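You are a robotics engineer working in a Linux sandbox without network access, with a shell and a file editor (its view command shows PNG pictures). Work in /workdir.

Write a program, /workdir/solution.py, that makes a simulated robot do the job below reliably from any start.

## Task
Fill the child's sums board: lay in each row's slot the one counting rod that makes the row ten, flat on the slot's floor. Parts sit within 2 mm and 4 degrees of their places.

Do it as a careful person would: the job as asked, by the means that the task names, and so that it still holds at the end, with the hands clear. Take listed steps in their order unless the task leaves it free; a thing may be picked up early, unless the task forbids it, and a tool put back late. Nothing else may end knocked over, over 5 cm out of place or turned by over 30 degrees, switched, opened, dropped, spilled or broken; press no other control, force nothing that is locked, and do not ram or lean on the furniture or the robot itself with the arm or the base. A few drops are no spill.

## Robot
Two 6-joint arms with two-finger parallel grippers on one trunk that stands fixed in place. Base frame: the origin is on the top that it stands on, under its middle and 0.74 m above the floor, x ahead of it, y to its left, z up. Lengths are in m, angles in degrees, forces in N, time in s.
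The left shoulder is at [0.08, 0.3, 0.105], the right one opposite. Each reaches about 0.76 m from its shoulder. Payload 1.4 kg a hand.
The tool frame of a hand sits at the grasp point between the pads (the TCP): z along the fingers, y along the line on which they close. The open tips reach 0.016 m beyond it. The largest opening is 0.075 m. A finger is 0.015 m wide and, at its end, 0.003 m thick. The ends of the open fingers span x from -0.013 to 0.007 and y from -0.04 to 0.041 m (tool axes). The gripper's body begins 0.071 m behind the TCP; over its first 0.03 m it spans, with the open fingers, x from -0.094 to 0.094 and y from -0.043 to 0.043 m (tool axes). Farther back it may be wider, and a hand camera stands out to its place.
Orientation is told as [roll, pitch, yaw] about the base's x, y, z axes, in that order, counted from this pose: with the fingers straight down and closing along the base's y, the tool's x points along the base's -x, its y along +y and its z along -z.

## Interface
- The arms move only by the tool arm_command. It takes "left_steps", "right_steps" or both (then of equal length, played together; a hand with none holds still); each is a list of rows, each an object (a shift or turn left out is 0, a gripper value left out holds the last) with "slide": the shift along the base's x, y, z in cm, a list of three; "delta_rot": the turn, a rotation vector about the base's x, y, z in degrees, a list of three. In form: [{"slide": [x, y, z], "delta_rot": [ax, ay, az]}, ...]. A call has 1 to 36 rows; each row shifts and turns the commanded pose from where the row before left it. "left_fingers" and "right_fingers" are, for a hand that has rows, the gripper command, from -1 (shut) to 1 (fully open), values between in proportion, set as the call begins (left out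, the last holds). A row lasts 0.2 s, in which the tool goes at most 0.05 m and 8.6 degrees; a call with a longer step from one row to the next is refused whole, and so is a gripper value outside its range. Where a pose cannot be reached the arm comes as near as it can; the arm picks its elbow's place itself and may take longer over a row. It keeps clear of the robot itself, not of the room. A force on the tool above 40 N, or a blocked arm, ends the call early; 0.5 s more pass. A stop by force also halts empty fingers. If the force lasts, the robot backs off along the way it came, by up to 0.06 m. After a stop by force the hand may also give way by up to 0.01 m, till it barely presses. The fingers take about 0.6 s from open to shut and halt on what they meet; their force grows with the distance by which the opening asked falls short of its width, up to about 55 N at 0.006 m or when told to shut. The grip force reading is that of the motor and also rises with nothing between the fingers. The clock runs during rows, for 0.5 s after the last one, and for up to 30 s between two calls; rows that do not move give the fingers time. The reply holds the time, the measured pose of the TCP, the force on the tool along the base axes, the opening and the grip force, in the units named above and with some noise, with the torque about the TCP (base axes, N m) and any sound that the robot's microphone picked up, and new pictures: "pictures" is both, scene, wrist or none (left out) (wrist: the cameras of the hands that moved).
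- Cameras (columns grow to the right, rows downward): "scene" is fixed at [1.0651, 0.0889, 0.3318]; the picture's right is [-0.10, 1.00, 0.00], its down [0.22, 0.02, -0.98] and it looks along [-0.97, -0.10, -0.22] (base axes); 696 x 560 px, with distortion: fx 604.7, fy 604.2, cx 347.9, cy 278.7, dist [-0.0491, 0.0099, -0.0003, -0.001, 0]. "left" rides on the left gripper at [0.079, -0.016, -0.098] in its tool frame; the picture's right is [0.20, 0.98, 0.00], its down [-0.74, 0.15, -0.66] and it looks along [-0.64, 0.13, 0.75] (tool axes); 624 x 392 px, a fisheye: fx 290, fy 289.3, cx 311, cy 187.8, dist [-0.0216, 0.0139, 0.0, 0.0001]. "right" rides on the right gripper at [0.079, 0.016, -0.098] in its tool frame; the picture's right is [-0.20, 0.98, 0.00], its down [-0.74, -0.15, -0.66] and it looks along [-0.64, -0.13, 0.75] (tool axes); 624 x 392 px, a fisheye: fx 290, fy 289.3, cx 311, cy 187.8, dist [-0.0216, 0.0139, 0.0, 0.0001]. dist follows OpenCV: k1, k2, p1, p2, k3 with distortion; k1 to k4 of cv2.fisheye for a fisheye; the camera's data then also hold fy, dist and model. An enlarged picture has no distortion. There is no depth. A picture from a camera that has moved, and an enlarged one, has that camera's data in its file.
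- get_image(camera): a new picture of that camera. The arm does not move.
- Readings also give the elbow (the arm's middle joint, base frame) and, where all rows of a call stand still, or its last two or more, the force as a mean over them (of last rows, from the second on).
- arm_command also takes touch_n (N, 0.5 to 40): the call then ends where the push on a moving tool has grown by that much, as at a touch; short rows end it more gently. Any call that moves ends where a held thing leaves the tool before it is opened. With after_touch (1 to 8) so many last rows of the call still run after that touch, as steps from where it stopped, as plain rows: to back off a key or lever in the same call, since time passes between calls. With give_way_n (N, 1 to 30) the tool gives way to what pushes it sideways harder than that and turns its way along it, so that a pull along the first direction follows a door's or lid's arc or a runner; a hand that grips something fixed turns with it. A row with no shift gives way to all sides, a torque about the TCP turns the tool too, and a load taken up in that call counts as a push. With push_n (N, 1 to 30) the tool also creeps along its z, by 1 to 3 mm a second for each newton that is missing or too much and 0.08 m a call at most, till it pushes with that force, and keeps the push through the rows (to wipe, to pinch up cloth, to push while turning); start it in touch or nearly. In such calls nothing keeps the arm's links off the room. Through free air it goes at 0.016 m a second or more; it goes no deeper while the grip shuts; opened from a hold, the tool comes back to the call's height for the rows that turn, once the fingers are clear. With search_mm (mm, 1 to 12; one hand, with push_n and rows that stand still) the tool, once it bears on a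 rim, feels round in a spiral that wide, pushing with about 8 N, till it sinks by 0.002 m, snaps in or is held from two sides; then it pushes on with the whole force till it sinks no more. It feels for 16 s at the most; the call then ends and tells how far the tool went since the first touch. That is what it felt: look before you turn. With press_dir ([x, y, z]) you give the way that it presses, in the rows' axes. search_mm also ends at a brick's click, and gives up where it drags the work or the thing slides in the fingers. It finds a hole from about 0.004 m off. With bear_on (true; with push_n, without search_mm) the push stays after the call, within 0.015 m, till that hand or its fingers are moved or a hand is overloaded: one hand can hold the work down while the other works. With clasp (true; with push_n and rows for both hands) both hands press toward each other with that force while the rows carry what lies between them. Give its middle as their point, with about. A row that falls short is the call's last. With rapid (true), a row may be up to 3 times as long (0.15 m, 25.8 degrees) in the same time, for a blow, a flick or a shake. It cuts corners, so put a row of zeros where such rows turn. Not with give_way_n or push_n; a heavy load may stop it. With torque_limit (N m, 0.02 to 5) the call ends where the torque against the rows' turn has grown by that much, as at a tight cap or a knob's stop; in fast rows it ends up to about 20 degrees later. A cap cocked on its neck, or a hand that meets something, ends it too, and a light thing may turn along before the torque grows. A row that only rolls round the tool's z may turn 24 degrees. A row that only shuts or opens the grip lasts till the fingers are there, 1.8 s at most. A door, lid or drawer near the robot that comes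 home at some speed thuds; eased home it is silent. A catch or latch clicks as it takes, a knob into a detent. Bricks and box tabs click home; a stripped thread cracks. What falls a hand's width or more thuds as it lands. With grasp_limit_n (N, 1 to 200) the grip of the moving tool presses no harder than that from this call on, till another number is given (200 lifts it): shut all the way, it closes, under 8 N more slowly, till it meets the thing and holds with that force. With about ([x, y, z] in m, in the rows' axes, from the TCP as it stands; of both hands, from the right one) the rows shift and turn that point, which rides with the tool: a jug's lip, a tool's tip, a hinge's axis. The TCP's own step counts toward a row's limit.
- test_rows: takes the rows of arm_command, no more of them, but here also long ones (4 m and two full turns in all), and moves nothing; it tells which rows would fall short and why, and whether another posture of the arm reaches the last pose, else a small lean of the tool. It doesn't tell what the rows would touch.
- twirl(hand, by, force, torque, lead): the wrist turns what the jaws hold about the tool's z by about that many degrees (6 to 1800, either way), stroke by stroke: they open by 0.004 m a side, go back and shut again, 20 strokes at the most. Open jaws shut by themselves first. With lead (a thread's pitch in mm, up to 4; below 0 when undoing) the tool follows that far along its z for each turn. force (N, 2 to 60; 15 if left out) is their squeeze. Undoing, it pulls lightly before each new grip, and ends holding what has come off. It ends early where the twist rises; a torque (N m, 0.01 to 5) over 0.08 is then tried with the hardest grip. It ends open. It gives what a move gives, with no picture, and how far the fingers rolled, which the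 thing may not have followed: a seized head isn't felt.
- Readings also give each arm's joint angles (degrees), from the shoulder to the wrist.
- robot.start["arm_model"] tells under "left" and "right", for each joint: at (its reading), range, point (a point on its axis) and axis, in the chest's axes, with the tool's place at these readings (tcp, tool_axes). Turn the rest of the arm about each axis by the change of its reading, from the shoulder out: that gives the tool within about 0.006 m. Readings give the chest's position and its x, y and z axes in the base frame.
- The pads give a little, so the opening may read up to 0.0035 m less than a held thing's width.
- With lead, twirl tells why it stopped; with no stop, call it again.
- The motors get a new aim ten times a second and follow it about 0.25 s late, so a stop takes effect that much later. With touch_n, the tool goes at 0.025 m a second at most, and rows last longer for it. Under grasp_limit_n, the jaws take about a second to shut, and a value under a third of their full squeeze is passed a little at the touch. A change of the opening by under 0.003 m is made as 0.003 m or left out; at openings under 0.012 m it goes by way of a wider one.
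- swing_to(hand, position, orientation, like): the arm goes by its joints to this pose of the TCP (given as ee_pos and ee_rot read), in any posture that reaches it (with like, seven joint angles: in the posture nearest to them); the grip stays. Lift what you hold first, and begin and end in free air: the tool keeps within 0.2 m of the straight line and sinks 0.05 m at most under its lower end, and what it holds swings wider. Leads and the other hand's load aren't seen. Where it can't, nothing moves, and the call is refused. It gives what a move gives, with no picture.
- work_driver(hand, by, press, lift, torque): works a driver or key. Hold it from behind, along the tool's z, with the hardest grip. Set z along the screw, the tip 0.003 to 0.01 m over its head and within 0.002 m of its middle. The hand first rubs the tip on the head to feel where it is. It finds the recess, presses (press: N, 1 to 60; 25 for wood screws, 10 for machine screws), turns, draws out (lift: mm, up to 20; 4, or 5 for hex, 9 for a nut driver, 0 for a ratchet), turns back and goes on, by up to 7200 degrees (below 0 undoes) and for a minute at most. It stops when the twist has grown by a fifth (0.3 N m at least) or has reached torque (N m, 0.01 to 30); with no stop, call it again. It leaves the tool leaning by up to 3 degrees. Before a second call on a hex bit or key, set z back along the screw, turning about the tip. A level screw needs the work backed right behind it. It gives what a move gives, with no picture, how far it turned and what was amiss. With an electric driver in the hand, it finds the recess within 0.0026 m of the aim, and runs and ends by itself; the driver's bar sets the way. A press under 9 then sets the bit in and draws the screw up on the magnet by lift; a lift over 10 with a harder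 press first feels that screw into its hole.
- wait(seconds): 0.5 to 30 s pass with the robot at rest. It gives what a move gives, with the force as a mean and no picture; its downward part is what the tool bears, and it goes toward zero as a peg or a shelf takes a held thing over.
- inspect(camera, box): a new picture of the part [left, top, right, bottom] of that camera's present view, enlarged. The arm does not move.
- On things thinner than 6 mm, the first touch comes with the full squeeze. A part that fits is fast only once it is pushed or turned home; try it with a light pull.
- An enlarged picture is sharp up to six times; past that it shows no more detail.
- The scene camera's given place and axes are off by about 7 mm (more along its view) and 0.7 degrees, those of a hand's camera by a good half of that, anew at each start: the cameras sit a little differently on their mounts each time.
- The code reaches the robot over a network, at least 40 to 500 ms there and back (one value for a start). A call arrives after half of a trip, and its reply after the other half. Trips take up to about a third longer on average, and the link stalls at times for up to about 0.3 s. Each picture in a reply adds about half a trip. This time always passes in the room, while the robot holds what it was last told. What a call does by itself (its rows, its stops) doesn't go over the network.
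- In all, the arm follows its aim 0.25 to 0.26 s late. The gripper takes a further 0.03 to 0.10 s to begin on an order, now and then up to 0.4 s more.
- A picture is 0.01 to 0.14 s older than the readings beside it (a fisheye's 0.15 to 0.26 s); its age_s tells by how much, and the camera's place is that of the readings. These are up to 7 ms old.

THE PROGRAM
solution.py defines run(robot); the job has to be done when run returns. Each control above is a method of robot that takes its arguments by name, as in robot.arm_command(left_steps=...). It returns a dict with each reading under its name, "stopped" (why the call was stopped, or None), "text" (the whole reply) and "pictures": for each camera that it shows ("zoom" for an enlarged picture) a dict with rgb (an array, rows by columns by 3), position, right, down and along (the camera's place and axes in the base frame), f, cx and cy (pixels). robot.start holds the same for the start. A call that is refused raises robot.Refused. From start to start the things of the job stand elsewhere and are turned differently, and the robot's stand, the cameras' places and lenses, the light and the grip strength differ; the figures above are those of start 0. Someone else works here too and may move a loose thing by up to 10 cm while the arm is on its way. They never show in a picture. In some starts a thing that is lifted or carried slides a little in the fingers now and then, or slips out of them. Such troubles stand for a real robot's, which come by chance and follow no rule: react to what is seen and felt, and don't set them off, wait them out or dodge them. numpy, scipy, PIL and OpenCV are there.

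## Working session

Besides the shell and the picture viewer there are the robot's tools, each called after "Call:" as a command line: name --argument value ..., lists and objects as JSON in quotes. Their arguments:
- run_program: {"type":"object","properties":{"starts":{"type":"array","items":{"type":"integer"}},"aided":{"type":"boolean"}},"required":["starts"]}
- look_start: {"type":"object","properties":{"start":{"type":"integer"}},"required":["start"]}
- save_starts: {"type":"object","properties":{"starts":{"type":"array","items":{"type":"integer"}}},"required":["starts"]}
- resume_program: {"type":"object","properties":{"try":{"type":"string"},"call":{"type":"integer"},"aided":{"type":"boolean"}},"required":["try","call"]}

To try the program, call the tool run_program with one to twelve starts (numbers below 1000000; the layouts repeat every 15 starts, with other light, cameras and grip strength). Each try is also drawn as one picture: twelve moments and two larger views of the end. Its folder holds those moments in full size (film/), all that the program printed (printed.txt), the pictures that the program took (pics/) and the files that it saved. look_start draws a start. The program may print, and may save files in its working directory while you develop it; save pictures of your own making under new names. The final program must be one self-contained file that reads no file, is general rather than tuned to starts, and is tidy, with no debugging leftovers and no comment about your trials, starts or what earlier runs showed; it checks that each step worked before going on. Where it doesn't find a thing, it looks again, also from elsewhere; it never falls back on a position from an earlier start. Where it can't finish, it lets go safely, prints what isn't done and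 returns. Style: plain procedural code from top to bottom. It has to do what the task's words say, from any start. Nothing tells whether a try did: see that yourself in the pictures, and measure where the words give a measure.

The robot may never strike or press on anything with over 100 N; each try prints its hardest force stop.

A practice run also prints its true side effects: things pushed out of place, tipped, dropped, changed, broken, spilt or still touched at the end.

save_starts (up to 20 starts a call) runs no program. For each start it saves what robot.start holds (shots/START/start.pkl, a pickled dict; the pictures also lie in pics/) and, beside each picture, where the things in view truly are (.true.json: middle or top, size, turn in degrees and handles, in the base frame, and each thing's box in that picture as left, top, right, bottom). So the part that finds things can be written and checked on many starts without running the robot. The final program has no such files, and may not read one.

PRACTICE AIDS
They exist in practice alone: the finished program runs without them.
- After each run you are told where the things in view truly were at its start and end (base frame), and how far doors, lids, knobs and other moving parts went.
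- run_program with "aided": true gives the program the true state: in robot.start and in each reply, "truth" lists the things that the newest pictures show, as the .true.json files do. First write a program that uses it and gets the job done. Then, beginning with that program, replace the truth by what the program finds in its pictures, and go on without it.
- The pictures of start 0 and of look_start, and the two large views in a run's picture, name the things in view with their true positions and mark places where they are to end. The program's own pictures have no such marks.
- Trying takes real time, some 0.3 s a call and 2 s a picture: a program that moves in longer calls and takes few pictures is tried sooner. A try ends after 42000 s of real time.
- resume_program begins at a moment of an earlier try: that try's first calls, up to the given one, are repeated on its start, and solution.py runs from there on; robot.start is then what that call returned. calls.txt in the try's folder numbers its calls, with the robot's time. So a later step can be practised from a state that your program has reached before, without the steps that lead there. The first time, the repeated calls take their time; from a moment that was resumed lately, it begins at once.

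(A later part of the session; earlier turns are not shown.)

View /workdir/v/a.png

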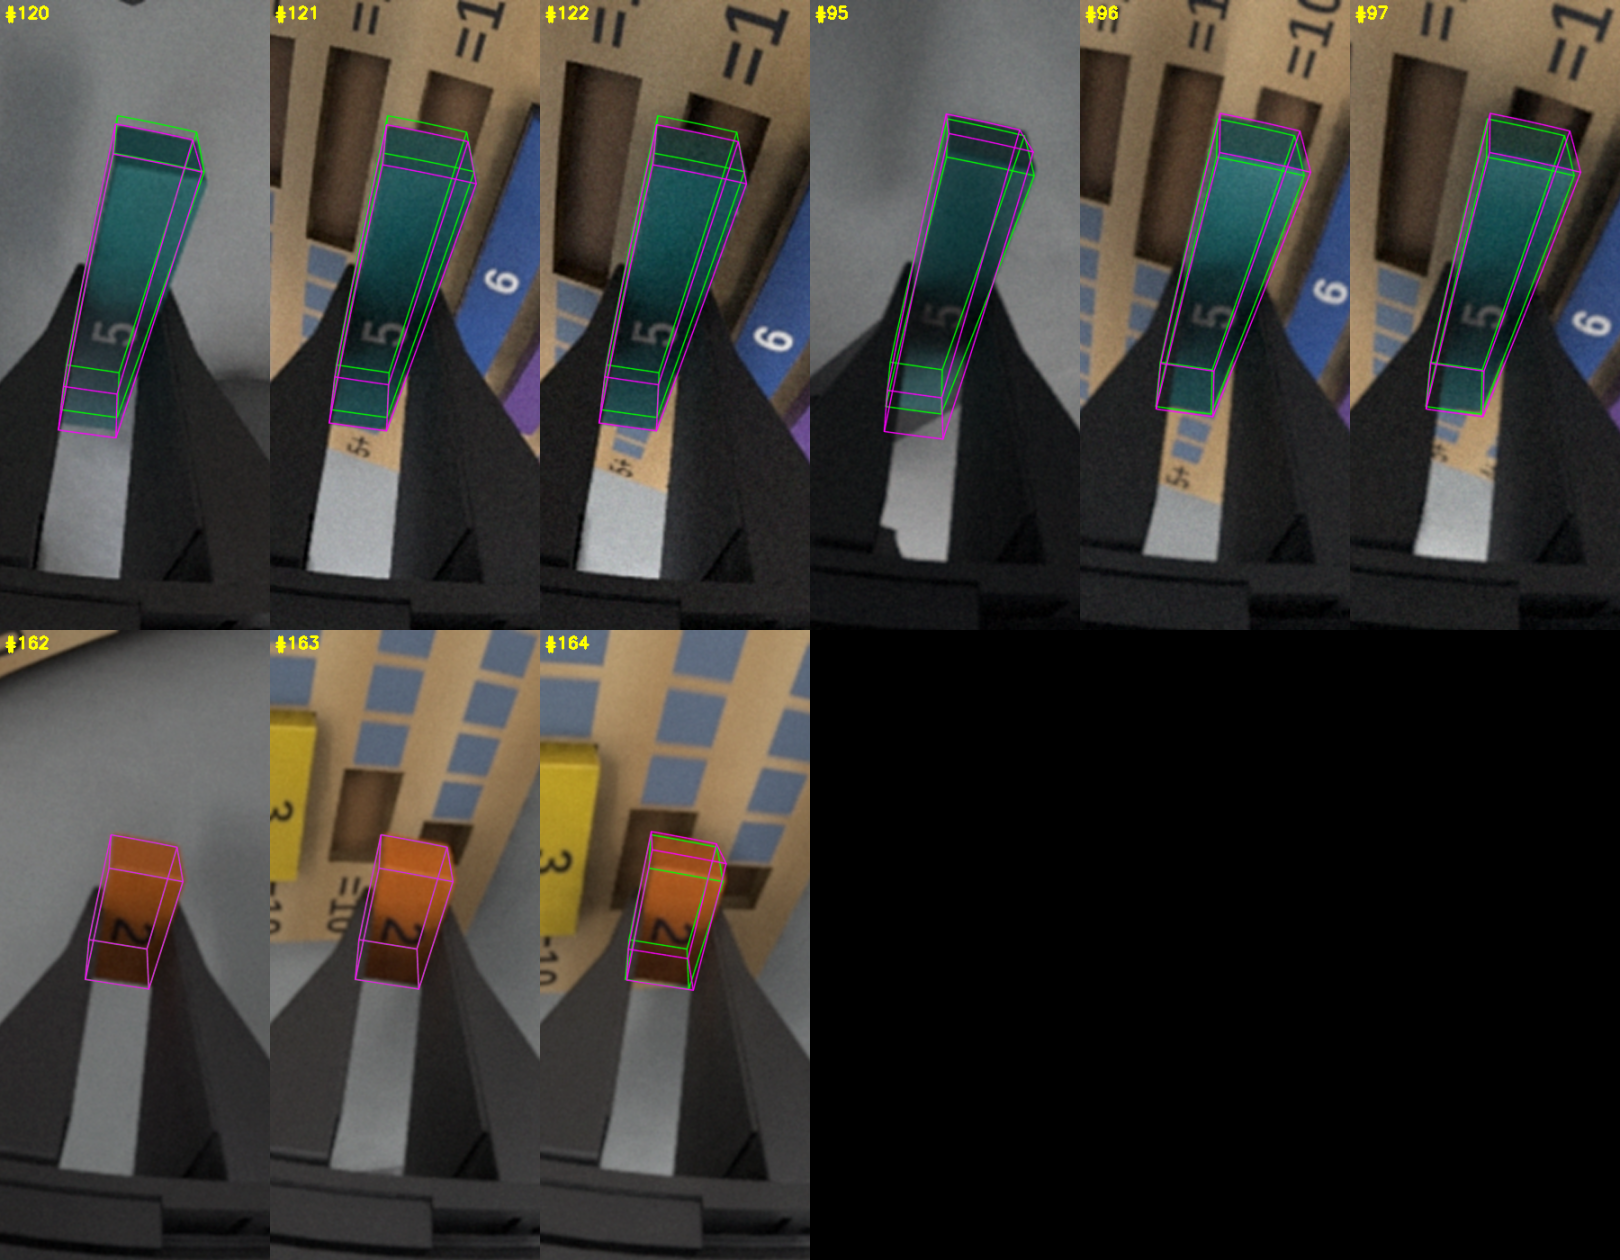

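```bash
cd /workdir && wc -l src/*.py && cat build.sh && cat src/a_head.py src/b_arm.py
```

```text
  148 src/a_head.py
  235 src/b_arm.py
  211 src/c1_view.py
  205 src/c2_board.py
  250 src/c3_rods.py
  106 src/d1_room.py
  156 src/d2_plan.py
  116 src/e_find.py
  248 src/f_job.py
 1675 total
#!/bin/bash
cd /workdir; cat src/*.py > solution.py
[ "$1" = final ] || cat x_debug.py >> solution.py
python -c "import ast;ast.parse(open('solution.py').read())"
"""Fill the sums board: lay the counting rod of length 10 - n in the slot of row n."""
from itertools import product
from types import SimpleNamespace as Record

import cv2
import numpy as np
from scipy import ndimage
from scipy.optimize import least_squares
from scipy.spatial.transform import Rotation

# The job's things, in metres. The board's frame lies on the table under its middle, with x along
# the rows toward "=10". A rod's frame lies at its middle, with x along it.
UNIT = 0.018
ROW_PITCH = 0.030
BOARD_HALF = (0.124, 0.160)
BOARD_TOP = 0.016
SLOT_FLOOR = 0.009
SLOT_END = 0.084
SLOT_PLAY = 0.0004
FIRST_SQUARE = -0.0875
SQUARE_HALF = 0.0072
SQUARE_TOP = BOARD_TOP + 0.0006
NUMERAL_HALF = 0.004
WORK_HALF_WIDTH = 0.40
WORK_FRONT = -0.21
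NAMES = dict(enumerate("red orange yellow green teal blue purple pink brown white".split(), 1))
WHITE = 10
DARK_NUMERALS = (2, 3, 8, 10)
TINTS = {1: (0.75, -0.03), 2: (0.57, -0.68), 3: (0.17, -1.05), 4: (-0.6, -0.55), 5: (-0.78, 0.03),
         6: (-0.42, 0.52), 7: (0.32, 0.6), 8: (0.43, 0.16), 9: (0.32, -0.24), 10: (0.02, -0.02)}
OTHER_TINTS = [(0.16, -0.29), (0.24, -0.36), (-0.12, 0.15)]

# The robot.
JOINTS = [0, 1, 3, 4, 5, 6]
DEAD_BAND = np.array([0.42, 0.9, 0.6, 0.8, 0.5, 0.55])
BACKLASH = np.array([0.22, 0.1, 0.1, 0.1, 0.1, 0.1])
STIFFNESS = np.radians([80, 80, 80, 10, 10, 10])
FULL_OPENING = 0.075
TIP_REACH = 0.016
PICK_OPENING = 0.032
TIGHT_OPENING = 0.026
MAX_REACH = 0.055
PITCHES = (0, -8, 8, -16, 16, -24, 24)
ROLLS = (0, -8, 8, -16, 16, -24, 24)
HOVER = 0.045
PARK = np.array([0.0, -15, 55, 85, 90, 0])
LOOK = np.array([0.0, -10, 95, 85, 90, 0])
BASE_HALF = np.array([0.035, 0.1, 0.07])
HAND_BALLS = np.array([(x, side * y, z, radius) for side in (-1, 1) for x, y, z, radius in (
    (0, 0.018, 0.012, 0.007), (-0.02, 0.022, -0.03, 0.015), (0.09, 0.02, -0.09, 0.008), (0, 0.03, -0.06, 0.014),
    (-0.04, 0.03, -0.061, 0.015), (-0.079, 0.029, -0.062, 0.017), (-0.026, 0, -0.077, 0.043), (-0.044, 0, -0.135, 0.034))])
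FINGER_PARTS = [[(x, y, z) for xs, thick, z in part for x in xs for y in (0, thick)] for part in (
    (((-0.0075, 0.006), 0.0025, 0.016), ((-0.026, 0.006), 0.0062, -0.009)),
    (((-0.026, 0.006), 0.0062, -0.009), ((-0.052, 0.006), 0.022, -0.044), ((-0.094, 0.006), 0.024, -0.062)))]
FINGER_LINES = (((-0.0105, 0.0003, 0.012), (-0.0353, 0.0003, -0.022), (1, 0, 0)),
                ((0.006, 0.0028, 0.014), (0.006, 0.0052, 0.0), (0, -1, 0)),
                ((0.006, 0.0065, -0.010), (0.006, 0.0129, -0.026), (0, -1, 0)),
                ((0.005, 0.0003, 0.016), (-0.003, 0.0003, 0.016), (0, 0, -1)))
GRIPPER_BODY = [(x, y, z) for x in (-0.094, 0.002) for y in (-0.046, 0.046) for z in (-0.062, -0.1)]
READ_AS_ZERO = np.diag([-1.0, 1.0, -1.0])
FINGERS_DOWN = np.diag([1.0, -1.0, -1.0])
MOST_TRIES = 10

# The way into a slot, led by the rod's lowest corner. Each station has that corner's place from the
# slot's top corner (mm toward the end wall, toward the side wall, up), the shares of the full roll
# and pitch, the force along those same axes (N), and where it acts (1 at the end, 0 at the middle).
AIM = (-6, -6, 5)
AIM_TOLERANCE = np.array([3, 2, 0.8, 0.0022, 0.002, 0.004])
INSERTION = [((-6, -6, -6), 1, 1, (0, 0, 0), 1),     # dip the corner into the slot
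             ((-6, -6, -3), 1, 1, (0, 0, -5), 1),
             ((1, -6, -3), 1, 1, (4.2, 0, -5), 1),   # slide to the end wall
             ((1, -6, -3), 1, 0, (3, 0, -6), 0),     # lower the other end
             ((0, 1, -5), 1, 0, (1, 3.7, -5), 0),    # slide to the side wall
             ((0, 0, -7), 0, 0, (0, 2, -8), 0),      # roll flat onto the floor
             ((0, 0, -12), 0, 0, (0, 0, 0), 0)]      # ease off


# ---------------------------------------------------------------- poses

def pose(turn=(0, 0, 0), shift=(0, 0, 0)):
    """A 4 x 4 pose from a rotation (matrix, or vector in degrees) and a shift."""
    m = np.eye(4)
    turn = np.asarray(turn, float)
    m[:3, :3] = turn if turn.ndim == 2 else cv2.Rodrigues(np.radians(turn))[0]
    m[:3, 3] = shift
    return m


def inverse(m):
    return pose(m[:3, :3].T, -m[:3, :3].T @ m[:3, 3])


def apply(m, points):
    return np.asarray(points, float) @ m[:3, :3].T + m[:3, 3]


def turn_of(m):
    """The rotation vector of a pose, in degrees."""
    return Rotation.from_matrix(m[:3, :3]).as_rotvec(degrees=True)


def heading(vector):
    return np.degrees(np.arctan2(vector[1], vector[0]))


def wrap(angle, period=360.0):
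    return (angle + period / 2) % period - period / 2


def flat_pose(x, y, yaw, z=0.0):
    return pose((0, 0, yaw), (x, y, z))


def blend(a, b, share):
    """The pose that lies this share of the way from a to b."""
    turn = pose(turn_of(b @ inverse(a)) * share)[:3, :3]
    return pose(turn @ a[:3, :3], a[:3, 3] + share * (b[:3, 3] - a[:3, 3]))


def turned_about(turn, point):
    return pose(turn, point) @ pose(shift=-np.asarray(point, float))


def six_numbers(m):
    return np.r_[turn_of(m), m[:3, 3]]


def raised(m, height):
    return pose(shift=(0, 0, height)) @ m


def far_apart(a, b, angle=10):
    """Whether two poses differ by more than small errors of sight explain."""
    return np.linalg.norm((a - b)[:3, 3]) > 0.012 or np.linalg.norm(turn_of(inverse(a) @ b)) > angle


def box_distance(box, half, points):
    """Distance of points from a box with this pose and these half sizes; below zero inside it."""
    beyond = np.abs(apply(inverse(box), points)) - half
    return np.linalg.norm(np.maximum(beyond, 0), axis=-1) + np.minimum(beyond.max(-1), 0)


def segment_distance(start, end, points):
    way = np.subtract(end, start)
    shares = np.clip((points - start) @ way / (way @ way), 0, 1)
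    return np.linalg.norm(points - start - shares[:, None] * way, axis=1)


# ---------------------------------------------------------------- the arms' geometry

def make_arm(robot, name, errors):
    """An arm's geometry and state. Its errors are six joint offsets, the sag of three joints, the
    tilt and shift of its stand, and the turn of its camera about the fingertips."""
    model = robot.start["arm_model"][name]
    chest = np.array(robot.start["chest position"])
    axes = np.array(model["axis"], float)[JOINTS]
    tool_axes = Rotation.from_matrix(np.array(model["tool_axes"]).T).as_matrix()
    arm = Record(robot=robot, name=name,
                 at=np.array(model["at"])[JOINTS], limits=np.array(model["range"])[JOINTS],
                 points=np.array(model["point"])[JOINTS] + chest,
                 axes=axes / np.linalg.norm(axes, axis=1)[:, None],
                 tool=pose(tool_axes, np.array(model["tcp"]) + chest),
                 errors=errors, lag=np.outer((-1, 1), DEAD_BAND + BACKLASH), push=np.zeros(6),
                 q=np.array(robot.start[name + "_joint angles"])[JOINTS], finger_fits=[])
    arm.base, arm.parked_joints = arm.points[0, :2], chain(arm, PARK)[2]
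    arm.mount = inverse(read_pose(arm, robot.start)) @ camera_pose(robot.start["pictures"][name])
    take_readings(arm, robot.start)
    arm.command = read_pose(arm, robot.start)
    arm.goal = arm.q.copy()
    return arm


def chain(arm, q):
    """The tool's pose, and each joint's axis and place, at the joint angles q."""
    m = np.eye(4)
    axes, points = np.zeros((6, 3)), np.zeros((6, 3))
    for j in range(6):
        axes[j], points[j] = m[:3, :3] @ arm.axes[j], apply(m, arm.points[j])
        step = pose(arm.axes[j] * (q[j] - arm.at[j]))
        step[:3, 3] = arm.points[j] - step[:3, :3] @ arm.points[j]
        m = m @ step
    return m @ arm.tool, axes, points


def jacobian(tool, axes, points):
    """Metres and radians of the tool for each radian of the joints."""
    return np.vstack([np.cross(axes, tool[:3, 3] - points).T, axes.T])


def bend(arm, q):
    """By how much the true joint angles exceed the read ones: fixed offsets and sag."""
    tool, axes, points = chain(arm, q)
    hand = apply(tool, (-0.04, 0, -0.14))
    return arm.errors[:6] - np.r_[0, arm.errors[6:9], 0, 0] * np.cross(axes, hand - points)[:, 2]


def stand_pose(arm):
    return pose((*arm.errors[9:11], 0), arm.errors[11:14])


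def true_tool(arm, q):
    return stand_pose(arm) @ chain(arm, q + bend(arm, q))[0]


def true_mount(arm):
    return turned_about(arm.errors[14:17], (0, 0, TIP_REACH)) @ arm.mount


def solve(arm, target, q=None):
    """Joint readings that truly put the tool at the target, or None where there are none."""
    if q is None:
        q = arm.at + np.array([0, -5, 20, -15, 0, 0])
        wrist = apply(target, (-0.044, 0, -0.15))
        swing = wrap(heading(wrist[:2] - arm.base) - heading(arm.points[3, :2] - arm.base))
        q[0] += swing * arm.axes[0, 2]
        q[5] += wrap(heading(target[:3, 0]) - heading(arm.tool[:3, 0]) - swing) * arm.axes[5, 2]
    q, target = q + bend(arm, q), inverse(stand_pose(arm)) @ target
    for _ in range(40):
        tool, axes, points = chain(arm, q)
        miss = np.r_[target[:3, 3] - tool[:3, 3], np.radians(turn_of(target @ inverse(tool)))]
        if np.abs(miss).max() < 1e-5:
            return q - bend(arm, q - bend(arm, q))
        step = np.degrees(np.linalg.lstsq(jacobian(tool, axes, points), miss, rcond=1e-4)[0])
        q = q + step * min(1.0, 20 / np.abs(step).max())
    return None


def joint_margin(arm, q):
    return min((q - arm.limits[:, 0]).min(), (arm.limits[:, 1] - q).min())


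# ---------------------------------------------------------------- moving

def read_pose(arm, reply):
    turn = Rotation.from_euler("xyz", reply[arm.name + "_ee_rot"], degrees=True).as_matrix()
    return pose(turn @ READ_AS_ZERO, reply[arm.name + "_ee_pos"])


def take_readings(arm, reply):
    """Note the opening and the joint angles behind their backlash, sharpened by the finer reading
    of the tool's place."""
    q = np.array(reply[arm.name + "_joint angles"])[JOINTS]
    tool, axes, points = chain(arm, q)
    lever = np.radians(jacobian(tool, axes, points)[:3])
    miss = np.array(reply[arm.name + "_ee_pos"]) - tool[:3, 3]
    q = q + lever.T @ np.linalg.solve(lever @ lever.T + 1e-5 * np.eye(3), miss)
    arm.q = np.clip(arm.q, q - BACKLASH, q + BACKLASH)
    arm.opening = reply[arm.name + "_opening"]


def rows_along(arm, poses):
    rows, last = [], arm.command
    for m in poses:
        rows.append({"slide": (100 * (m[:3, 3] - last[:3, 3])).tolist(),
                     "delta_rot": turn_of(m @ inverse(last)).tolist()})
        last = m
    return rows


def in_short_steps(start, poses):
    """The poses, with others between those that lie farther apart than a row may go."""
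    steps = []
    for a, b in zip([start] + poses, poses):
        count = 1 + int(max(np.linalg.norm((b - a)[:3, 3]) / 0.048, np.linalg.norm(turn_of(b @ inverse(a))) / 8.3))
        steps += [blend(a, b, (i + 1) / count) for i in range(count)]
    return steps


def falls_short(reply):
    return "short" in reply["text"]


def settle(arm, reply):
    """After a stop the commanded pose is unknown: set it to where the arm has got to."""
    name = arm.name
    arm.command = read_pose(arm, reply)
    try:
        take_readings(arm, arm.robot.swing_to(
            hand=name, position=list(reply[name + "_ee_pos"]), orientation=list(reply[name + "_ee_rot"]),
            like=list(reply[name + "_joint angles"])))
    except arm.robot.Refused:
        pass
    arm.goal, arm.push = arm.q.copy(), np.zeros(6)
    reply["pictures"] = {}


def play(arm, path, opening=None, picture=False):
    """Run through a list of joint angles, one a row, leading each joint by its friction's lag.

    Returns the reply; its "stopped" tells if the arm did not get through.
    """
    poses, last = [], arm.goal
    for q in path + path[-1:] * picture:
        arm.push = np.clip(arm.push + (q - last) / 0.12, -1, 1)
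        lead = arm.lag.mean(0) + arm.push * (arm.lag[1] - arm.lag[0]) / 2
        poses.append(chain(arm, np.clip(q + lead, arm.limits[:, 0] + 1.5, arm.limits[:, 1] - 1.5))[0])
        last = q
    poses = in_short_steps(arm.command, poses)
    for first in range(0, len(poses), 36):
        part = poses[first:first + 36]
        call = {arm.name + "_steps": rows_along(arm, part)}
        if opening is not None:
            call[arm.name + "_fingers"] = 2 * opening / FULL_OPENING - 1
        if picture and first + 36 >= len(poses):
            call["pictures"] = "wrist"
        reply = arm.robot.arm_command(**call)
        take_readings(arm, reply)
        arm.command, arm.goal = part[-1], last
        if reply["stopped"] or falls_short(reply):
            reply["stopped"] = reply["stopped"] or "fell short"
            settle(arm, reply)
            break
    return reply


def eased(count):
    """Shares of the way for a move of so many rows that starts and ends gently."""
    return 0.5 - 0.5 * np.cos(np.pi * np.arange(1, count + 1) / count)


def rows_needed(a, b, speed):
    """How many rows an eased move between two poses takes, at so many metres a row."""
    return 1.6 * max(np.linalg.norm(b[:3, 3] - a[:3, 3]) / speed,
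                     np.linalg.norm(turn_of(b @ inverse(a))) / min(6.0, 400 * speed))


def swing_path(arm, start, end):
    """Joint angles from start to end, evenly in each joint."""
    stations = [chain(arm, start + s * (end - start))[0] for s in np.linspace(0, 1, 9)]
    count = 8 * max(rows_needed(a, b, 0.035) for a, b in zip(stations, stations[1:]))
    return [start + s * (end - start) for s in eased(max(3, int(np.ceil(count))))]


def line_path(arm, start, target, speed, least=3):
    """Joint angles that take the tool straight from the joint angles start to a true pose."""
    origin, path = true_tool(arm, start), [start]
    for share in eased(int(np.ceil(max(least, rows_needed(origin, target, speed))))):
        q = solve(arm, blend(origin, target, share), path[-1])
        if q is None:
            break
        path.append(q)
    return path[1:] or path


def swing(arm, stations, opening=None, picture=False):
    """Go through free air by way of these joint angles."""
    arm.goal = arm.q.copy()
    path = [q for start, end in zip([arm.q] + stations, stations) for q in swing_path(arm, start, end)]
    return play(arm, path, opening, picture)


def glide(arm, target, speed=0.008, opening=None, picture=False):
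    """Go straight through free air to a true pose, and learn the joints' lag from what is left."""
    start = arm.goal = arm.q.copy()
    reply = play(arm, line_path(arm, start, target, speed), opening, picture)
    for j in np.flatnonzero(np.abs(arm.goal - start) > 0.7):
        side = int(arm.goal[j] > start[j])
        arm.lag[side, j] += 0.4 * np.clip(arm.goal[j] - arm.q[j], -0.4, 0.4)
    return reply


def winding(arm, q, force, point):
    """How far the soft joints must be led past q for a point of the tool to exert a force."""
    tool, axes, points = chain(arm, q)
    return np.cross(axes, apply(tool, point) - points) @ force / STIFFNESS


def bear(arm, stations):
    """Go through stations in touch with the work: each a true pose, a force and its point."""
    arm.goal = arm.q.copy()
    start, before, path = arm.q, np.zeros(6), []
    for target, force, point in stations:
        after = winding(arm, start, force, point)
        way = line_path(arm, start, target, 0.004, max(3, np.abs(after - before).max()))
        path += [q + before + share * (after - before) for q, share in zip(way, eased(len(way)))]
        start, before = way[-1], after
    return play(arm, path)


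def set_fingers(arm, opening):
    return play(arm, [arm.goal] * 3, opening)
```

```bash
cd /workdir && cat src/c1_view.py src/c2_board.py
```

```text
# ---------------------------------------------------------------- pictures

def project(lens, points):
    """Pixels of points that are given in a camera's axes."""
    x, y, z = np.moveaxis(np.asarray(points, float), -1, 0)
    radius = np.maximum(np.hypot(x, y), 1e-12)
    k = lens["dist"]
    if lens["model"] == "fisheye":
        angle = np.arctan2(radius, z)
        scale = angle * np.polyval([k[3], k[2], k[1], k[0], 1], angle ** 2) / radius
    else:
        slope = np.minimum(radius / np.maximum(z, 1e-6), 1.5)
        scale = slope * np.polyval([k[4], k[1], k[0], 1], slope ** 2) / radius
    return np.stack([lens["f"] * x * scale + lens["cx"], lens["fy"] * y * scale + lens["cy"]], -1)


def rays(lens, pixels):
    """Directions of pixels in a camera's axes."""
    flat = (np.asarray(pixels, float) - (lens["cx"], lens["cy"])) / (lens["f"], lens["fy"])
    radius = np.maximum(np.linalg.norm(flat, axis=-1, keepdims=True), 1e-9)
    angles = np.linspace(0, 1.5 if lens["model"] == "fisheye" else 0.9, 200)
    table = project(lens, np.c_[np.sin(angles), 0 * angles, np.cos(angles)])[:, 0]
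    angle = np.interp(radius, (table - lens["cx"]) / lens["f"], angles)
    return np.concatenate([flat / radius * np.sin(angle), np.cos(angle)], -1)


def on_plane(view, pixels, height):
    """Where the rays of pixels meet a level plane."""
    direction = rays(view.lens, pixels) @ view.camera[:3, :3].T
    return view.camera[:3, 3] + direction * (height - view.camera[2, 3]) / np.minimum(direction[..., 2:], -1e-3)


def camera_pose(picture):
    axes = np.array([picture["right"], picture["down"], picture["along"]]).T
    return pose(Rotation.from_matrix(axes).as_matrix(), picture["position"])


def chroma(rgb):
    """Red and blue against green, as logarithms: a colour apart from its brightness."""
    logs = np.log(np.maximum(rgb, 0) + 6)
    return np.stack([logs[..., 0] - logs[..., 1], logs[..., 2] - logs[..., 1]], -1)


def without_cast(rgb):
    """The picture with its commonest near-grey colour made grey."""
    sample = cv2.resize(rgb, None, fx=0.25, fy=0.25, interpolation=cv2.INTER_AREA).reshape(-1, 3)
    tints = chroma(sample[(sample.min(1) > 35) & (sample.max(1) < 245)])
    cast = np.zeros(2)
    for spread in (0.3, 0.2, 0.12):
        near = tints[np.linalg.norm(tints - cast, axis=1) < spread]
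        if len(near) > 50:
            cast = np.median(near, axis=0)
    return (rgb * np.exp([-cast[0], 0, -cast[1]])).astype(np.float32)


def hand_mask(lens, mount, opening):
    """The pixels of a hand's camera that its own fingers and gripper cover."""
    mask = np.zeros(lens["rgb"].shape[:2], np.uint8)
    parts = [[(x, side * (opening / 2 + y), z) for x, y, z in part] for side in (-1, 1) for part in FINGER_PARTS]
    for part in parts + [GRIPPER_BODY]:
        corners = apply(inverse(mount), part)
        shares = np.linspace(0, 1, 5)[:, None, None, None]
        dense = (corners[:, None] * shares + corners[None] * (1 - shares)).reshape(-1, 3)
        cv2.fillConvexPoly(mask, cv2.convexHull(np.round(project(lens, dense)).astype(np.int32)), 1)
    return cv2.dilate(mask, np.ones((5, 5), np.uint8)) > 0


def make_view(picture, arm=None):
    """A picture with its lens, the best guess of its camera's pose and the pixels that show the room."""
    rgb = without_cast(picture["rgb"])
    rows, columns = np.indices(rgb.shape[:2])
    clear = np.hypot(columns - picture["cx"], rows - picture["cy"]) < (
        295 if picture["model"] == "fisheye" else np.inf)
    clear[:2], clear[-2:], clear[:, :2], clear[:, -2:] = False, False, False, False
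    view = Record(rgb=rgb, lens=picture, arm=arm, clear=clear, camera=camera_pose(picture))
    if arm is not None:
        view.q = arm.q.copy()
        view.camera = true_tool(arm, arm.q) @ true_mount(arm)
        view.clear &= ~hand_mask(picture, true_mount(arm), arm.opening)
    return view


def sample(image, pixels):
    """The picture's values at an array of rows by columns of pixel places."""
    pixels = pixels.astype(np.float32)
    return cv2.remap(image, pixels[..., 0], pixels[..., 1], cv2.INTER_LINEAR)


def is_clear(view, pixels):
    height, width = view.clear.shape
    place = np.round(pixels).astype(int)
    return view.clear[place[..., 1].clip(0, height - 1), place[..., 0].clip(0, width - 1)]


def hidden_by(boxes, eye, points):
    """Which points lie behind one of the boxes (pose and half sizes), as seen from the eye."""
    hidden = np.zeros(len(points), bool)
    for box, half in boxes:
        start = apply(inverse(box), eye)
        way = apply(inverse(box), points) - start + 1e-12
        near, far = (-half - start) / way, (half - start) / way
        enter, leave = np.minimum(near, far).max(1), np.maximum(near, far).min(1)
        hidden |= (enter < leave) & (enter < 0.995) & (leave > 0)
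    return hidden


def top_view(view, frame, half, step):
    """The picture redrawn on the frame's xy plane, rows along y, and which of its cells are seen."""
    x, y = np.meshgrid(np.arange(-half[0], half[0] + step / 2, step), np.arange(-half[1], half[1] + step / 2, step))
    pixels = project(view.lens, apply(inverse(view.camera) @ frame, np.stack([x, y, 0 * x], -1)))
    return sample(cv2.GaussianBlur(view.rgb, (0, 0), 0.8), pixels), is_clear(view, pixels)


# ---------------------------------------------------------------- fitting edges

def edge_points(start, end, inward, spacing, inset=0.0015):
    """Points along an edge, each as place, direction of the edge and direction to its inner side."""
    start, end = np.array(start, float), np.array(end, float)
    length = np.linalg.norm(end - start)
    along = (end - start) / length
    return [np.r_[start + along * s, along, inward]
            for s in np.linspace(inset, length - inset, max(3, int(length / spacing)))]


def find_edges(view, thing, edges, span, contrast):
    """Search across each edge point of a thing for the strongest step of the expected kind.

    `contrast` turns the colours outside and inside of each place into a score. Returns the pixels
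    found, the edges' normals in the picture, the scores, and which points could be seen at all.
    """
    seen_from = inverse(view.camera) @ thing
    middle, ahead, inner = (project(view.lens, apply(seen_from, edges[:, :3] + 1e-4 * way))
                            for way in (0, edges[:, 3:6], edges[:, 6:9]))
    normal = (ahead - middle)[:, ::-1] * (1, -1)
    normal /= np.linalg.norm(normal, axis=1, keepdims=True) + 1e-12
    pixels_per_metre = ((inner - middle) * normal).sum(1) / 1e-4
    normal *= np.sign(pixels_per_metre)[:, None]
    distance = np.linalg.norm(apply(seen_from, edges[:, :3]), axis=1)
    reach = np.clip(span * view.lens["f"] / distance, 2, 24)
    offsets = np.arange(-np.ceil(reach.max()) - 2, np.ceil(reach.max()) + 2.1, 0.5)
    places = middle[:, None] + normal[:, None] * offsets[None, :, None]
    sideways = normal[:, None, ::-1] * (0.7, -0.7)
    profile = (sample(view.rgb, places + sideways) + sample(view.rgb, places - sideways)) / 2
    outside, inside = (profile[:, :-8] + profile[:, 1:-7]) / 2, (profile[:, 8:] + profile[:, 7:-1]) / 2
    clear = is_clear(view, places)
    offsets = offsets[4:-4]
    score = contrast(outside, inside) * (clear[:, :-8] & clear[:, 8:]) * (np.abs(offsets) <= reach[:, None])
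    index = np.arange(len(edges))
    best = np.argmax(score * (1 - 0.3 * (offsets / reach[:, None]) ** 2), axis=1)

    # The edge's fine place is the middle of the colour change around the best step.
    change = (inside - outside)[index, best]
    window = best[:, None] + np.arange(9)
    slope = np.maximum(np.diff((profile[index[:, None], window] * change[:, None]).sum(2), axis=1), 0) ** 2
    shift = offsets[best] + (slope * (np.arange(8) - 3.5) * 0.5).sum(1) / (slope.sum(1) + 1e-9)
    visible = is_clear(view, middle - 2 * normal) & is_clear(view, middle + 2 * normal)
    return middle + normal * shift[:, None], normal, score[index, best], visible


def fit_pose(view, thing, points, pixels, normals, prior, spread, tolerance):
    """The thing's pose that brings its edge points onto the pixels, each point's miss, and the
    pose's covariance. `spread` tells how far it may lie from the prior, in degrees and metres along
    its own axes."""
    to_camera = inverse(view.camera) @ prior

    def misses(x):
        moved = to_camera @ pose(x[:3], x[3:])
        return ((project(view.lens, apply(moved, points)) - pixels) * normals).sum(1)

    x = six_numbers(inverse(prior) @ thing)
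    steps = np.diag([0.01] * 3 + [1e-5] * 3)
    for _ in range(5):
        miss = misses(x)
        slopes = np.array([(misses(x + step) - miss) / step.sum() for step in steps]).T
        scale = max(tolerance, 1.5 * np.median(np.abs(miss)))
        weight = 1 / (1 + (miss / scale) ** 2) ** 2 / (3 * scale) ** 2
        matrix = slopes.T * weight @ slopes + np.diag(1 / np.square(spread))
        x = x - np.linalg.solve(matrix, slopes.T * weight @ miss + x / np.square(spread))
    return prior @ pose(x[:3], x[3:]), misses(x), np.linalg.inv(matrix)


def best_of(fits):
    return max((fit for fit in fits if fit), key=lambda fit: fit.score, default=None)


def fit_fingers(arm, picture):
    """Correct the camera's place on the hand by where the picture shows the fully open fingers."""
    view = make_view(picture)
    view.camera = arm.mount
    edges = np.array([point for side in (-1, 1) for a, b, inward in FINGER_LINES for point in edge_points(
        *[(x, side * (arm.opening / 2 + y), z) for x, y, z in (a, b)], np.multiply(inward, (1, side, 1)), 0.0015, 0)])

    def contrast(outside, inside):
        return np.log((outside.mean(-1) + 10) / (inside.mean(-1) + 10)) * (np.ptp(inside, axis=-1) < 30)

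    shifts = np.array(list(product(np.linspace(-0.018, 0.018, 25), repeat=3)))
    outside, inside = (sample(view.rgb, project(view.lens, apply(inverse(arm.mount), shifts[:, None] + points)))
                       for points in (edges[::2, :3] + step * edges[::2, 6:9] for step in (-0.0015, 0.0015)))
    hand = pose(shift=shifts[contrast(outside, inside).clip(0, 0.5).sum(1).argmax()])
    for span in (0.003, 0.002, 0.001):
        pixels, normals, score, _ = find_edges(view, hand, edges, span, contrast)
        good = score > 0.2
        if good.mean() < 0.6:
            return
        hand, miss, _ = fit_pose(view, hand, edges[good, :3], pixels[good], normals[good], np.eye(4),
                                 [0.1] * 3 + [0.006] * 3, max(0.5, 500 * span))
    if (np.abs(miss) < 1.2).sum() > 0.75 * len(edges):
        arm.finger_fits.append(apply(inverse(hand), arm.mount[:3, 3]))
        arm.mount = pose(arm.mount[:3, :3], np.median(arm.finger_fits, axis=0))


# ---------------------------------------------------------------- seeing the board

def board_edges():
    """Edge points of the board. Their last figure is a slot's size, 0 for a square, -1 for the rim."""
    def frame(x0, x1, y0, y1, z, kind, spacing):
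        sides = (((x0, y0), (x1, y0), (0, 1)), ((x0, y1), (x1, y1), (0, -1)),
                 ((x0, y0), (x0, y1), (1, 0)), ((x1, y0), (x1, y1), (-1, 0)))
        return [np.r_[point, kind] for a, b, inward in sides
                for point in edge_points(a + (z,), b + (z,), inward + (0,), spacing, 0.003)]

    edges = frame(-BOARD_HALF[0], BOARD_HALF[0], -BOARD_HALF[1], BOARD_HALF[1], BOARD_TOP, -1, 0.006)
    for size in NAMES:
        y, half = (5.5 - size) * ROW_PITCH, UNIT / 2 + SLOT_PLAY
        edges += frame(SLOT_END - size * UNIT - SLOT_PLAY, SLOT_END + SLOT_PLAY, y - half, y + half, BOARD_TOP, size, 0.004)
        for x in FIRST_SQUARE + np.arange(10 - size) * UNIT:
            edges += frame(x - SQUARE_HALF, x + SQUARE_HALF, y - SQUARE_HALF, y + SQUARE_HALF, SQUARE_TOP, 0, 0.005)
    return np.array(edges)


BOARD_EDGES = board_edges()


def warmth(rgb):
    """How far a colour lies toward wood's (about 0.7) and from the squares' blue (about -0.5)."""
    return np.log((np.maximum(rgb[..., 0], 0) + 6) / (np.maximum(rgb[..., 2], 0) + 6))


def fit_board(view, board, rods, spans):
    """Fit the board, tilt and height included, to its edges. Returns its pose and covariance, the
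    share of the visible edge points that agree with it, and a score; or None."""
    prior, eye = board, view.camera[:3, 3]
    places = apply(board, BOARD_EDGES[:, :3])
    sight = apply(inverse(board), eye) - BOARD_EDGES[:, :3]
    distance = np.linalg.norm(sight, axis=1)
    usable = (is_clear(view, project(view.lens, apply(inverse(view.camera), places))) & (sight[:, 2] > 0.22 * distance)
              & ~hidden_by([(rod, rod_half(k) + 0.002) for k, rod in rods.items()], eye, places)
              & ((BOARD_EDGES[:, 9] >= 0) | ((sight * BOARD_EDGES[:, 6:9]).sum(1) > 0)))
    # The narrow gaps between the squares of a row show only from near by.
    gap = 0.0034 * view.lens["f"] / distance * np.hypot(sight[:, 1], sight[:, 2]) / distance
    usable &= (BOARD_EDGES[:, 9] != 0) | (np.abs(BOARD_EDGES[:, 4]) < 0.5) | (gap > 2.5)
    edges = BOARD_EDGES[usable]
    kind = edges[:, 9:10]

    def contrast(outside, inside):
        out, inn = warmth(outside), warmth(inside)
        darker = np.log((outside[..., 1] + 6) / (inside[..., 1] + 6))
        square = (out - inn) * (out > 0.05) * (inn < 0.12) * (inside[..., 2] > 0.9 * outside[..., 2])
        slot, rim = darker * (out > 0.18) * (inn > 0.25), (inn - out) * (inn > 0.2) * (out < 0.25)
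        return np.select([kind == 0, kind > 0], [square, slot], rim)

    if len(edges) < 80:
        return None
    for span in spans:
        pixels, normals, score, visible = find_edges(view, board, edges, span, contrast)
        good = visible & (score > 0.18)
        if good.sum() < 60:
            return None
        board, miss, doubt = fit_pose(view, board, edges[good, :3], pixels[good], normals[good], prior,
                                      [5, 5, 5, 0.03, 0.03, 0.03], max(0.5, 500 * span))
    good[good] = np.abs(miss) < 0.8
    weight = np.where(np.abs(edges[:, 4]) > 0.5, 3.0, 1.0) * visible
    share = weight[good].sum() / weight.sum()
    return Record(pose=board, doubt=doubt, share=share, score=share ** 2 * weight[good].sum())


def board_pattern(x, y, filled):
    """The board's warmth and its slots' darkness at places in its frame, and which of these places
    tell something: those on and just round the board that no rod in a slot covers."""
    size = np.clip(np.round(5.5 - y / ROW_PITCH), 1, 10)
    across = np.abs(y - (5.5 - size) * ROW_PITCH)
    in_row = (x < SLOT_END) & (x > SLOT_END - 10 * UNIT)
    slot = in_row & (across < UNIT / 2) & (x > SLOT_END - size * UNIT)
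    square = in_row & ~slot & (across < SQUARE_HALF) & (np.abs(wrap(x - FIRST_SQUARE, UNIT)) < SQUARE_HALF)
    beyond = np.maximum(np.abs(x) - BOARD_HALF[0], np.abs(y) - BOARD_HALF[1])
    covered = np.isin(size, list(filled)) & (np.abs(x - SLOT_END + size * UNIT / 2) < size * UNIT / 2 + 0.008)
    pattern = np.dstack([0.7 * (beyond < 0) - 1.1 * square, 0.7 * slot]) * ~covered[..., None]
    return pattern.astype(np.float32), ((beyond < 0.012) & ~covered).astype(np.float32)


def board_candidates(view, around, reach, angles, filled):
    """A few poses near a given one at which the board's pattern matches the picture best."""
    step, half = 0.004, 0.224
    rgb, seen = top_view(view, raised(around, BOARD_TOP), (half + reach, half + reach), step)
    warm = np.clip(warmth(rgb), -0.5, 0.7)
    bright = np.log(rgb[..., 1] + 6)
    dark = np.clip(ndimage.grey_closing(bright, size=(7, 7)) - bright, 0, 0.7) * (warm > 0.35)
    shown = (np.dstack([warm, dark]) * seen[..., None]).astype(np.float32)
    x, y = np.meshgrid(*[np.arange(-half, half + step / 2, step)] * 2)
    found = []
    for angle in angles:
        c, s = np.cos(np.radians(angle)), np.sin(np.radians(angle))
        pattern, telling = board_pattern(c * x + s * y, c * y - s * x, filled)
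        pattern = cv2.GaussianBlur(pattern, (0, 0), 0.8)
        score = (2 * cv2.matchTemplate(shown, pattern, cv2.TM_CCORR)
                 - 0.7 * cv2.matchTemplate(seen.astype(np.float32), (pattern ** 2).sum(2), cv2.TM_CCORR)
                 - 0.3 * cv2.matchTemplate((shown ** 2).sum(2), telling, cv2.TM_CCORR))
        peaks = (score == ndimage.maximum_filter(score, 5)) & (score >= score.max() - 0.2 * abs(score.max()))
        found += [(score[i, j], j * step - reach, i * step - reach, angle) for i, j in np.argwhere(peaks)[:50]]
    chosen = []
    for _, x, y, angle in sorted(found, reverse=True):
        if len(chosen) < 6 and all(np.hypot(x - a, y - b) > 0.012 or abs(angle - c) > 8 for a, b, c in chosen):
            chosen.append((x, y, angle))
    return [around @ flat_pose(*place) for place in chosen]


def see_board(job, view, expected, search, carried=()):
    """The fit of the board to this picture, or None. Without an expected pose it is sought all over
    the table, and with `search` also near that pose. Its pattern repeats, so the best fit is also
    held against those that lie one square or one row off."""
    def best_from(guesses):
        spans = (0.007,) * search + (0.005, 0.003, 0.002, 0.001)
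        return best_of(fit_board(view, guess, {**known_rods(job, guess), **dict(carried)}, spans) for guess in guesses)

    if expected is None:
        fit = best_from(board_candidates(view, flat_pose(0.28, 0, 0), 0.44, range(0, 360, 5), job.done))
    elif search:
        fit = best_from([expected @ flat_pose(x, y, 0) for x, y in product((0, -0.009, 0.009), repeat=2)]
                        + board_candidates(view, expected, 0.12, range(-32, 33, 4), job.done))
    else:
        fit = best_from([expected])
    if fit:
        steps = ((1, 0), (-1, 0), (0, 1), (0, -1), (1, 1), (-1, -1))
        other = best_from(fit.pose @ flat_pose(x * UNIT, y * ROW_PITCH, 0) for x, y in steps)
        fit = other if other and other.score > 1.1 * fit.score else fit
    return fit if fit and fit.share > (0.6 if search else 0.78) else None


# ---------------------------------------------------------------- calibrating on the board

ARM_SPREAD = [2, 2, 1.5, 2.5, 2, 2.5, 3, 4, 5, 0.5, 0.5, 0.003, 0.003, 0.002, 0.4, 0.4, 0.4]
BOARD_SPREAD = [0.1, 0.1, 30]
BOARD_SLIDE = [0.002, 0.002, 0.4]


def calibrate(job, view, fit):
    """One step of an iterated Kalman filter over both arms' errors and the board's place.

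    Returns False, and changes nothing, where the picture does not agree with what is known.
    """
    seen = inverse(view.camera) @ fit.pose
    first = 17 * job.arms.index(view.arm)
    before = job.state.copy()

    def miss():
        camera = true_tool(view.arm, view.q) @ true_mount(view.arm)
        return six_numbers(inverse(flat_pose(*job.state[34:])) @ camera @ seen)

    for _ in range(3):
        now, slopes = miss(), np.zeros((6, 37))
        for i in [*range(first, first + 17), 34, 35, 36]:
            job.state[i] += 1e-4
            slopes[:, i] = (miss() - now) / 1e-4
            job.state[i] -= 1e-4
        joints = slopes[:, first:first + 6]
        noise = fit.doubt + 0.1 ** 2 * joints @ joints.T + np.diag(np.square([0.1] * 3 + [0.0004] * 3))
        expected = slopes @ job.doubt @ slopes.T + noise
        surprise = slopes @ (job.state - before) - now
        gain = job.doubt @ slopes.T @ np.linalg.inv(expected)
        job.state[:] = before + gain @ surprise
    if surprise @ np.linalg.solve(expected, surprise) > 60:
        job.state[:] = before
        return False
    job.doubt -= gain @ expected @ gain.T
    job.board = flat_pose(*job.state[34:])
    moved = true_tool(view.arm, view.q) @ true_mount(view.arm) @ inverse(view.camera)
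    view.camera, fit.pose = moved @ view.camera, moved @ fit.pose
    return True


def forget_board(job, guess):
    """Start the board's place anew from a rough pose."""
    job.state[34:] = guess[0, 3], guess[1, 3], heading(guess[:3, 0])
    job.doubt[34:], job.doubt[:, 34:] = 0, 0
    job.doubt[34:, 34:] = np.diag(np.square(BOARD_SPREAD))
    job.board = flat_pose(*job.state[34:])


def make_job(robot):
    state = np.zeros(37)
    arms = [make_arm(robot, "left", state[:17]), make_arm(robot, "right", state[17:34])]
    for arm in arms:
        arm.errors[6:11] = 1.0, 0.0, 9.0, 0.0, -0.6
        fit_fingers(arm, robot.start["pictures"][arm.name])
        arm.open_view = make_view(robot.start["pictures"][arm.name], arm)
    return Record(robot=robot, arms=arms, state=state, doubt=np.diag(np.square(ARM_SPREAD * 2 + BOARD_SPREAD)),
                  board=None, home=None, rods={}, done=set(), lost={}, failed_grips=[], empty_places=[])


def board_in(job, view, needed, carried=()):
    """The board's pose as this picture shows it, or None. If it is needed and is not where it was,
    it is sought near by."""
    for search in (False, True)[:1 + needed]:
        fit = see_board(job, view, job.board, search, carried)
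        if fit and calibrate(job, view, fit):
            return fit.pose
    if needed and fit and fit.score > 250:
        forget_board(job, fit.pose)
        for _ in range(3):
            if calibrate(job, view, fit):
                return fit.pose
            own = np.repeat([arm is view.arm for arm in job.arms], 17)
            job.doubt[:34, :34] += np.diag(np.square(ARM_SPREAD * 2) * own / 10)
    return None
```

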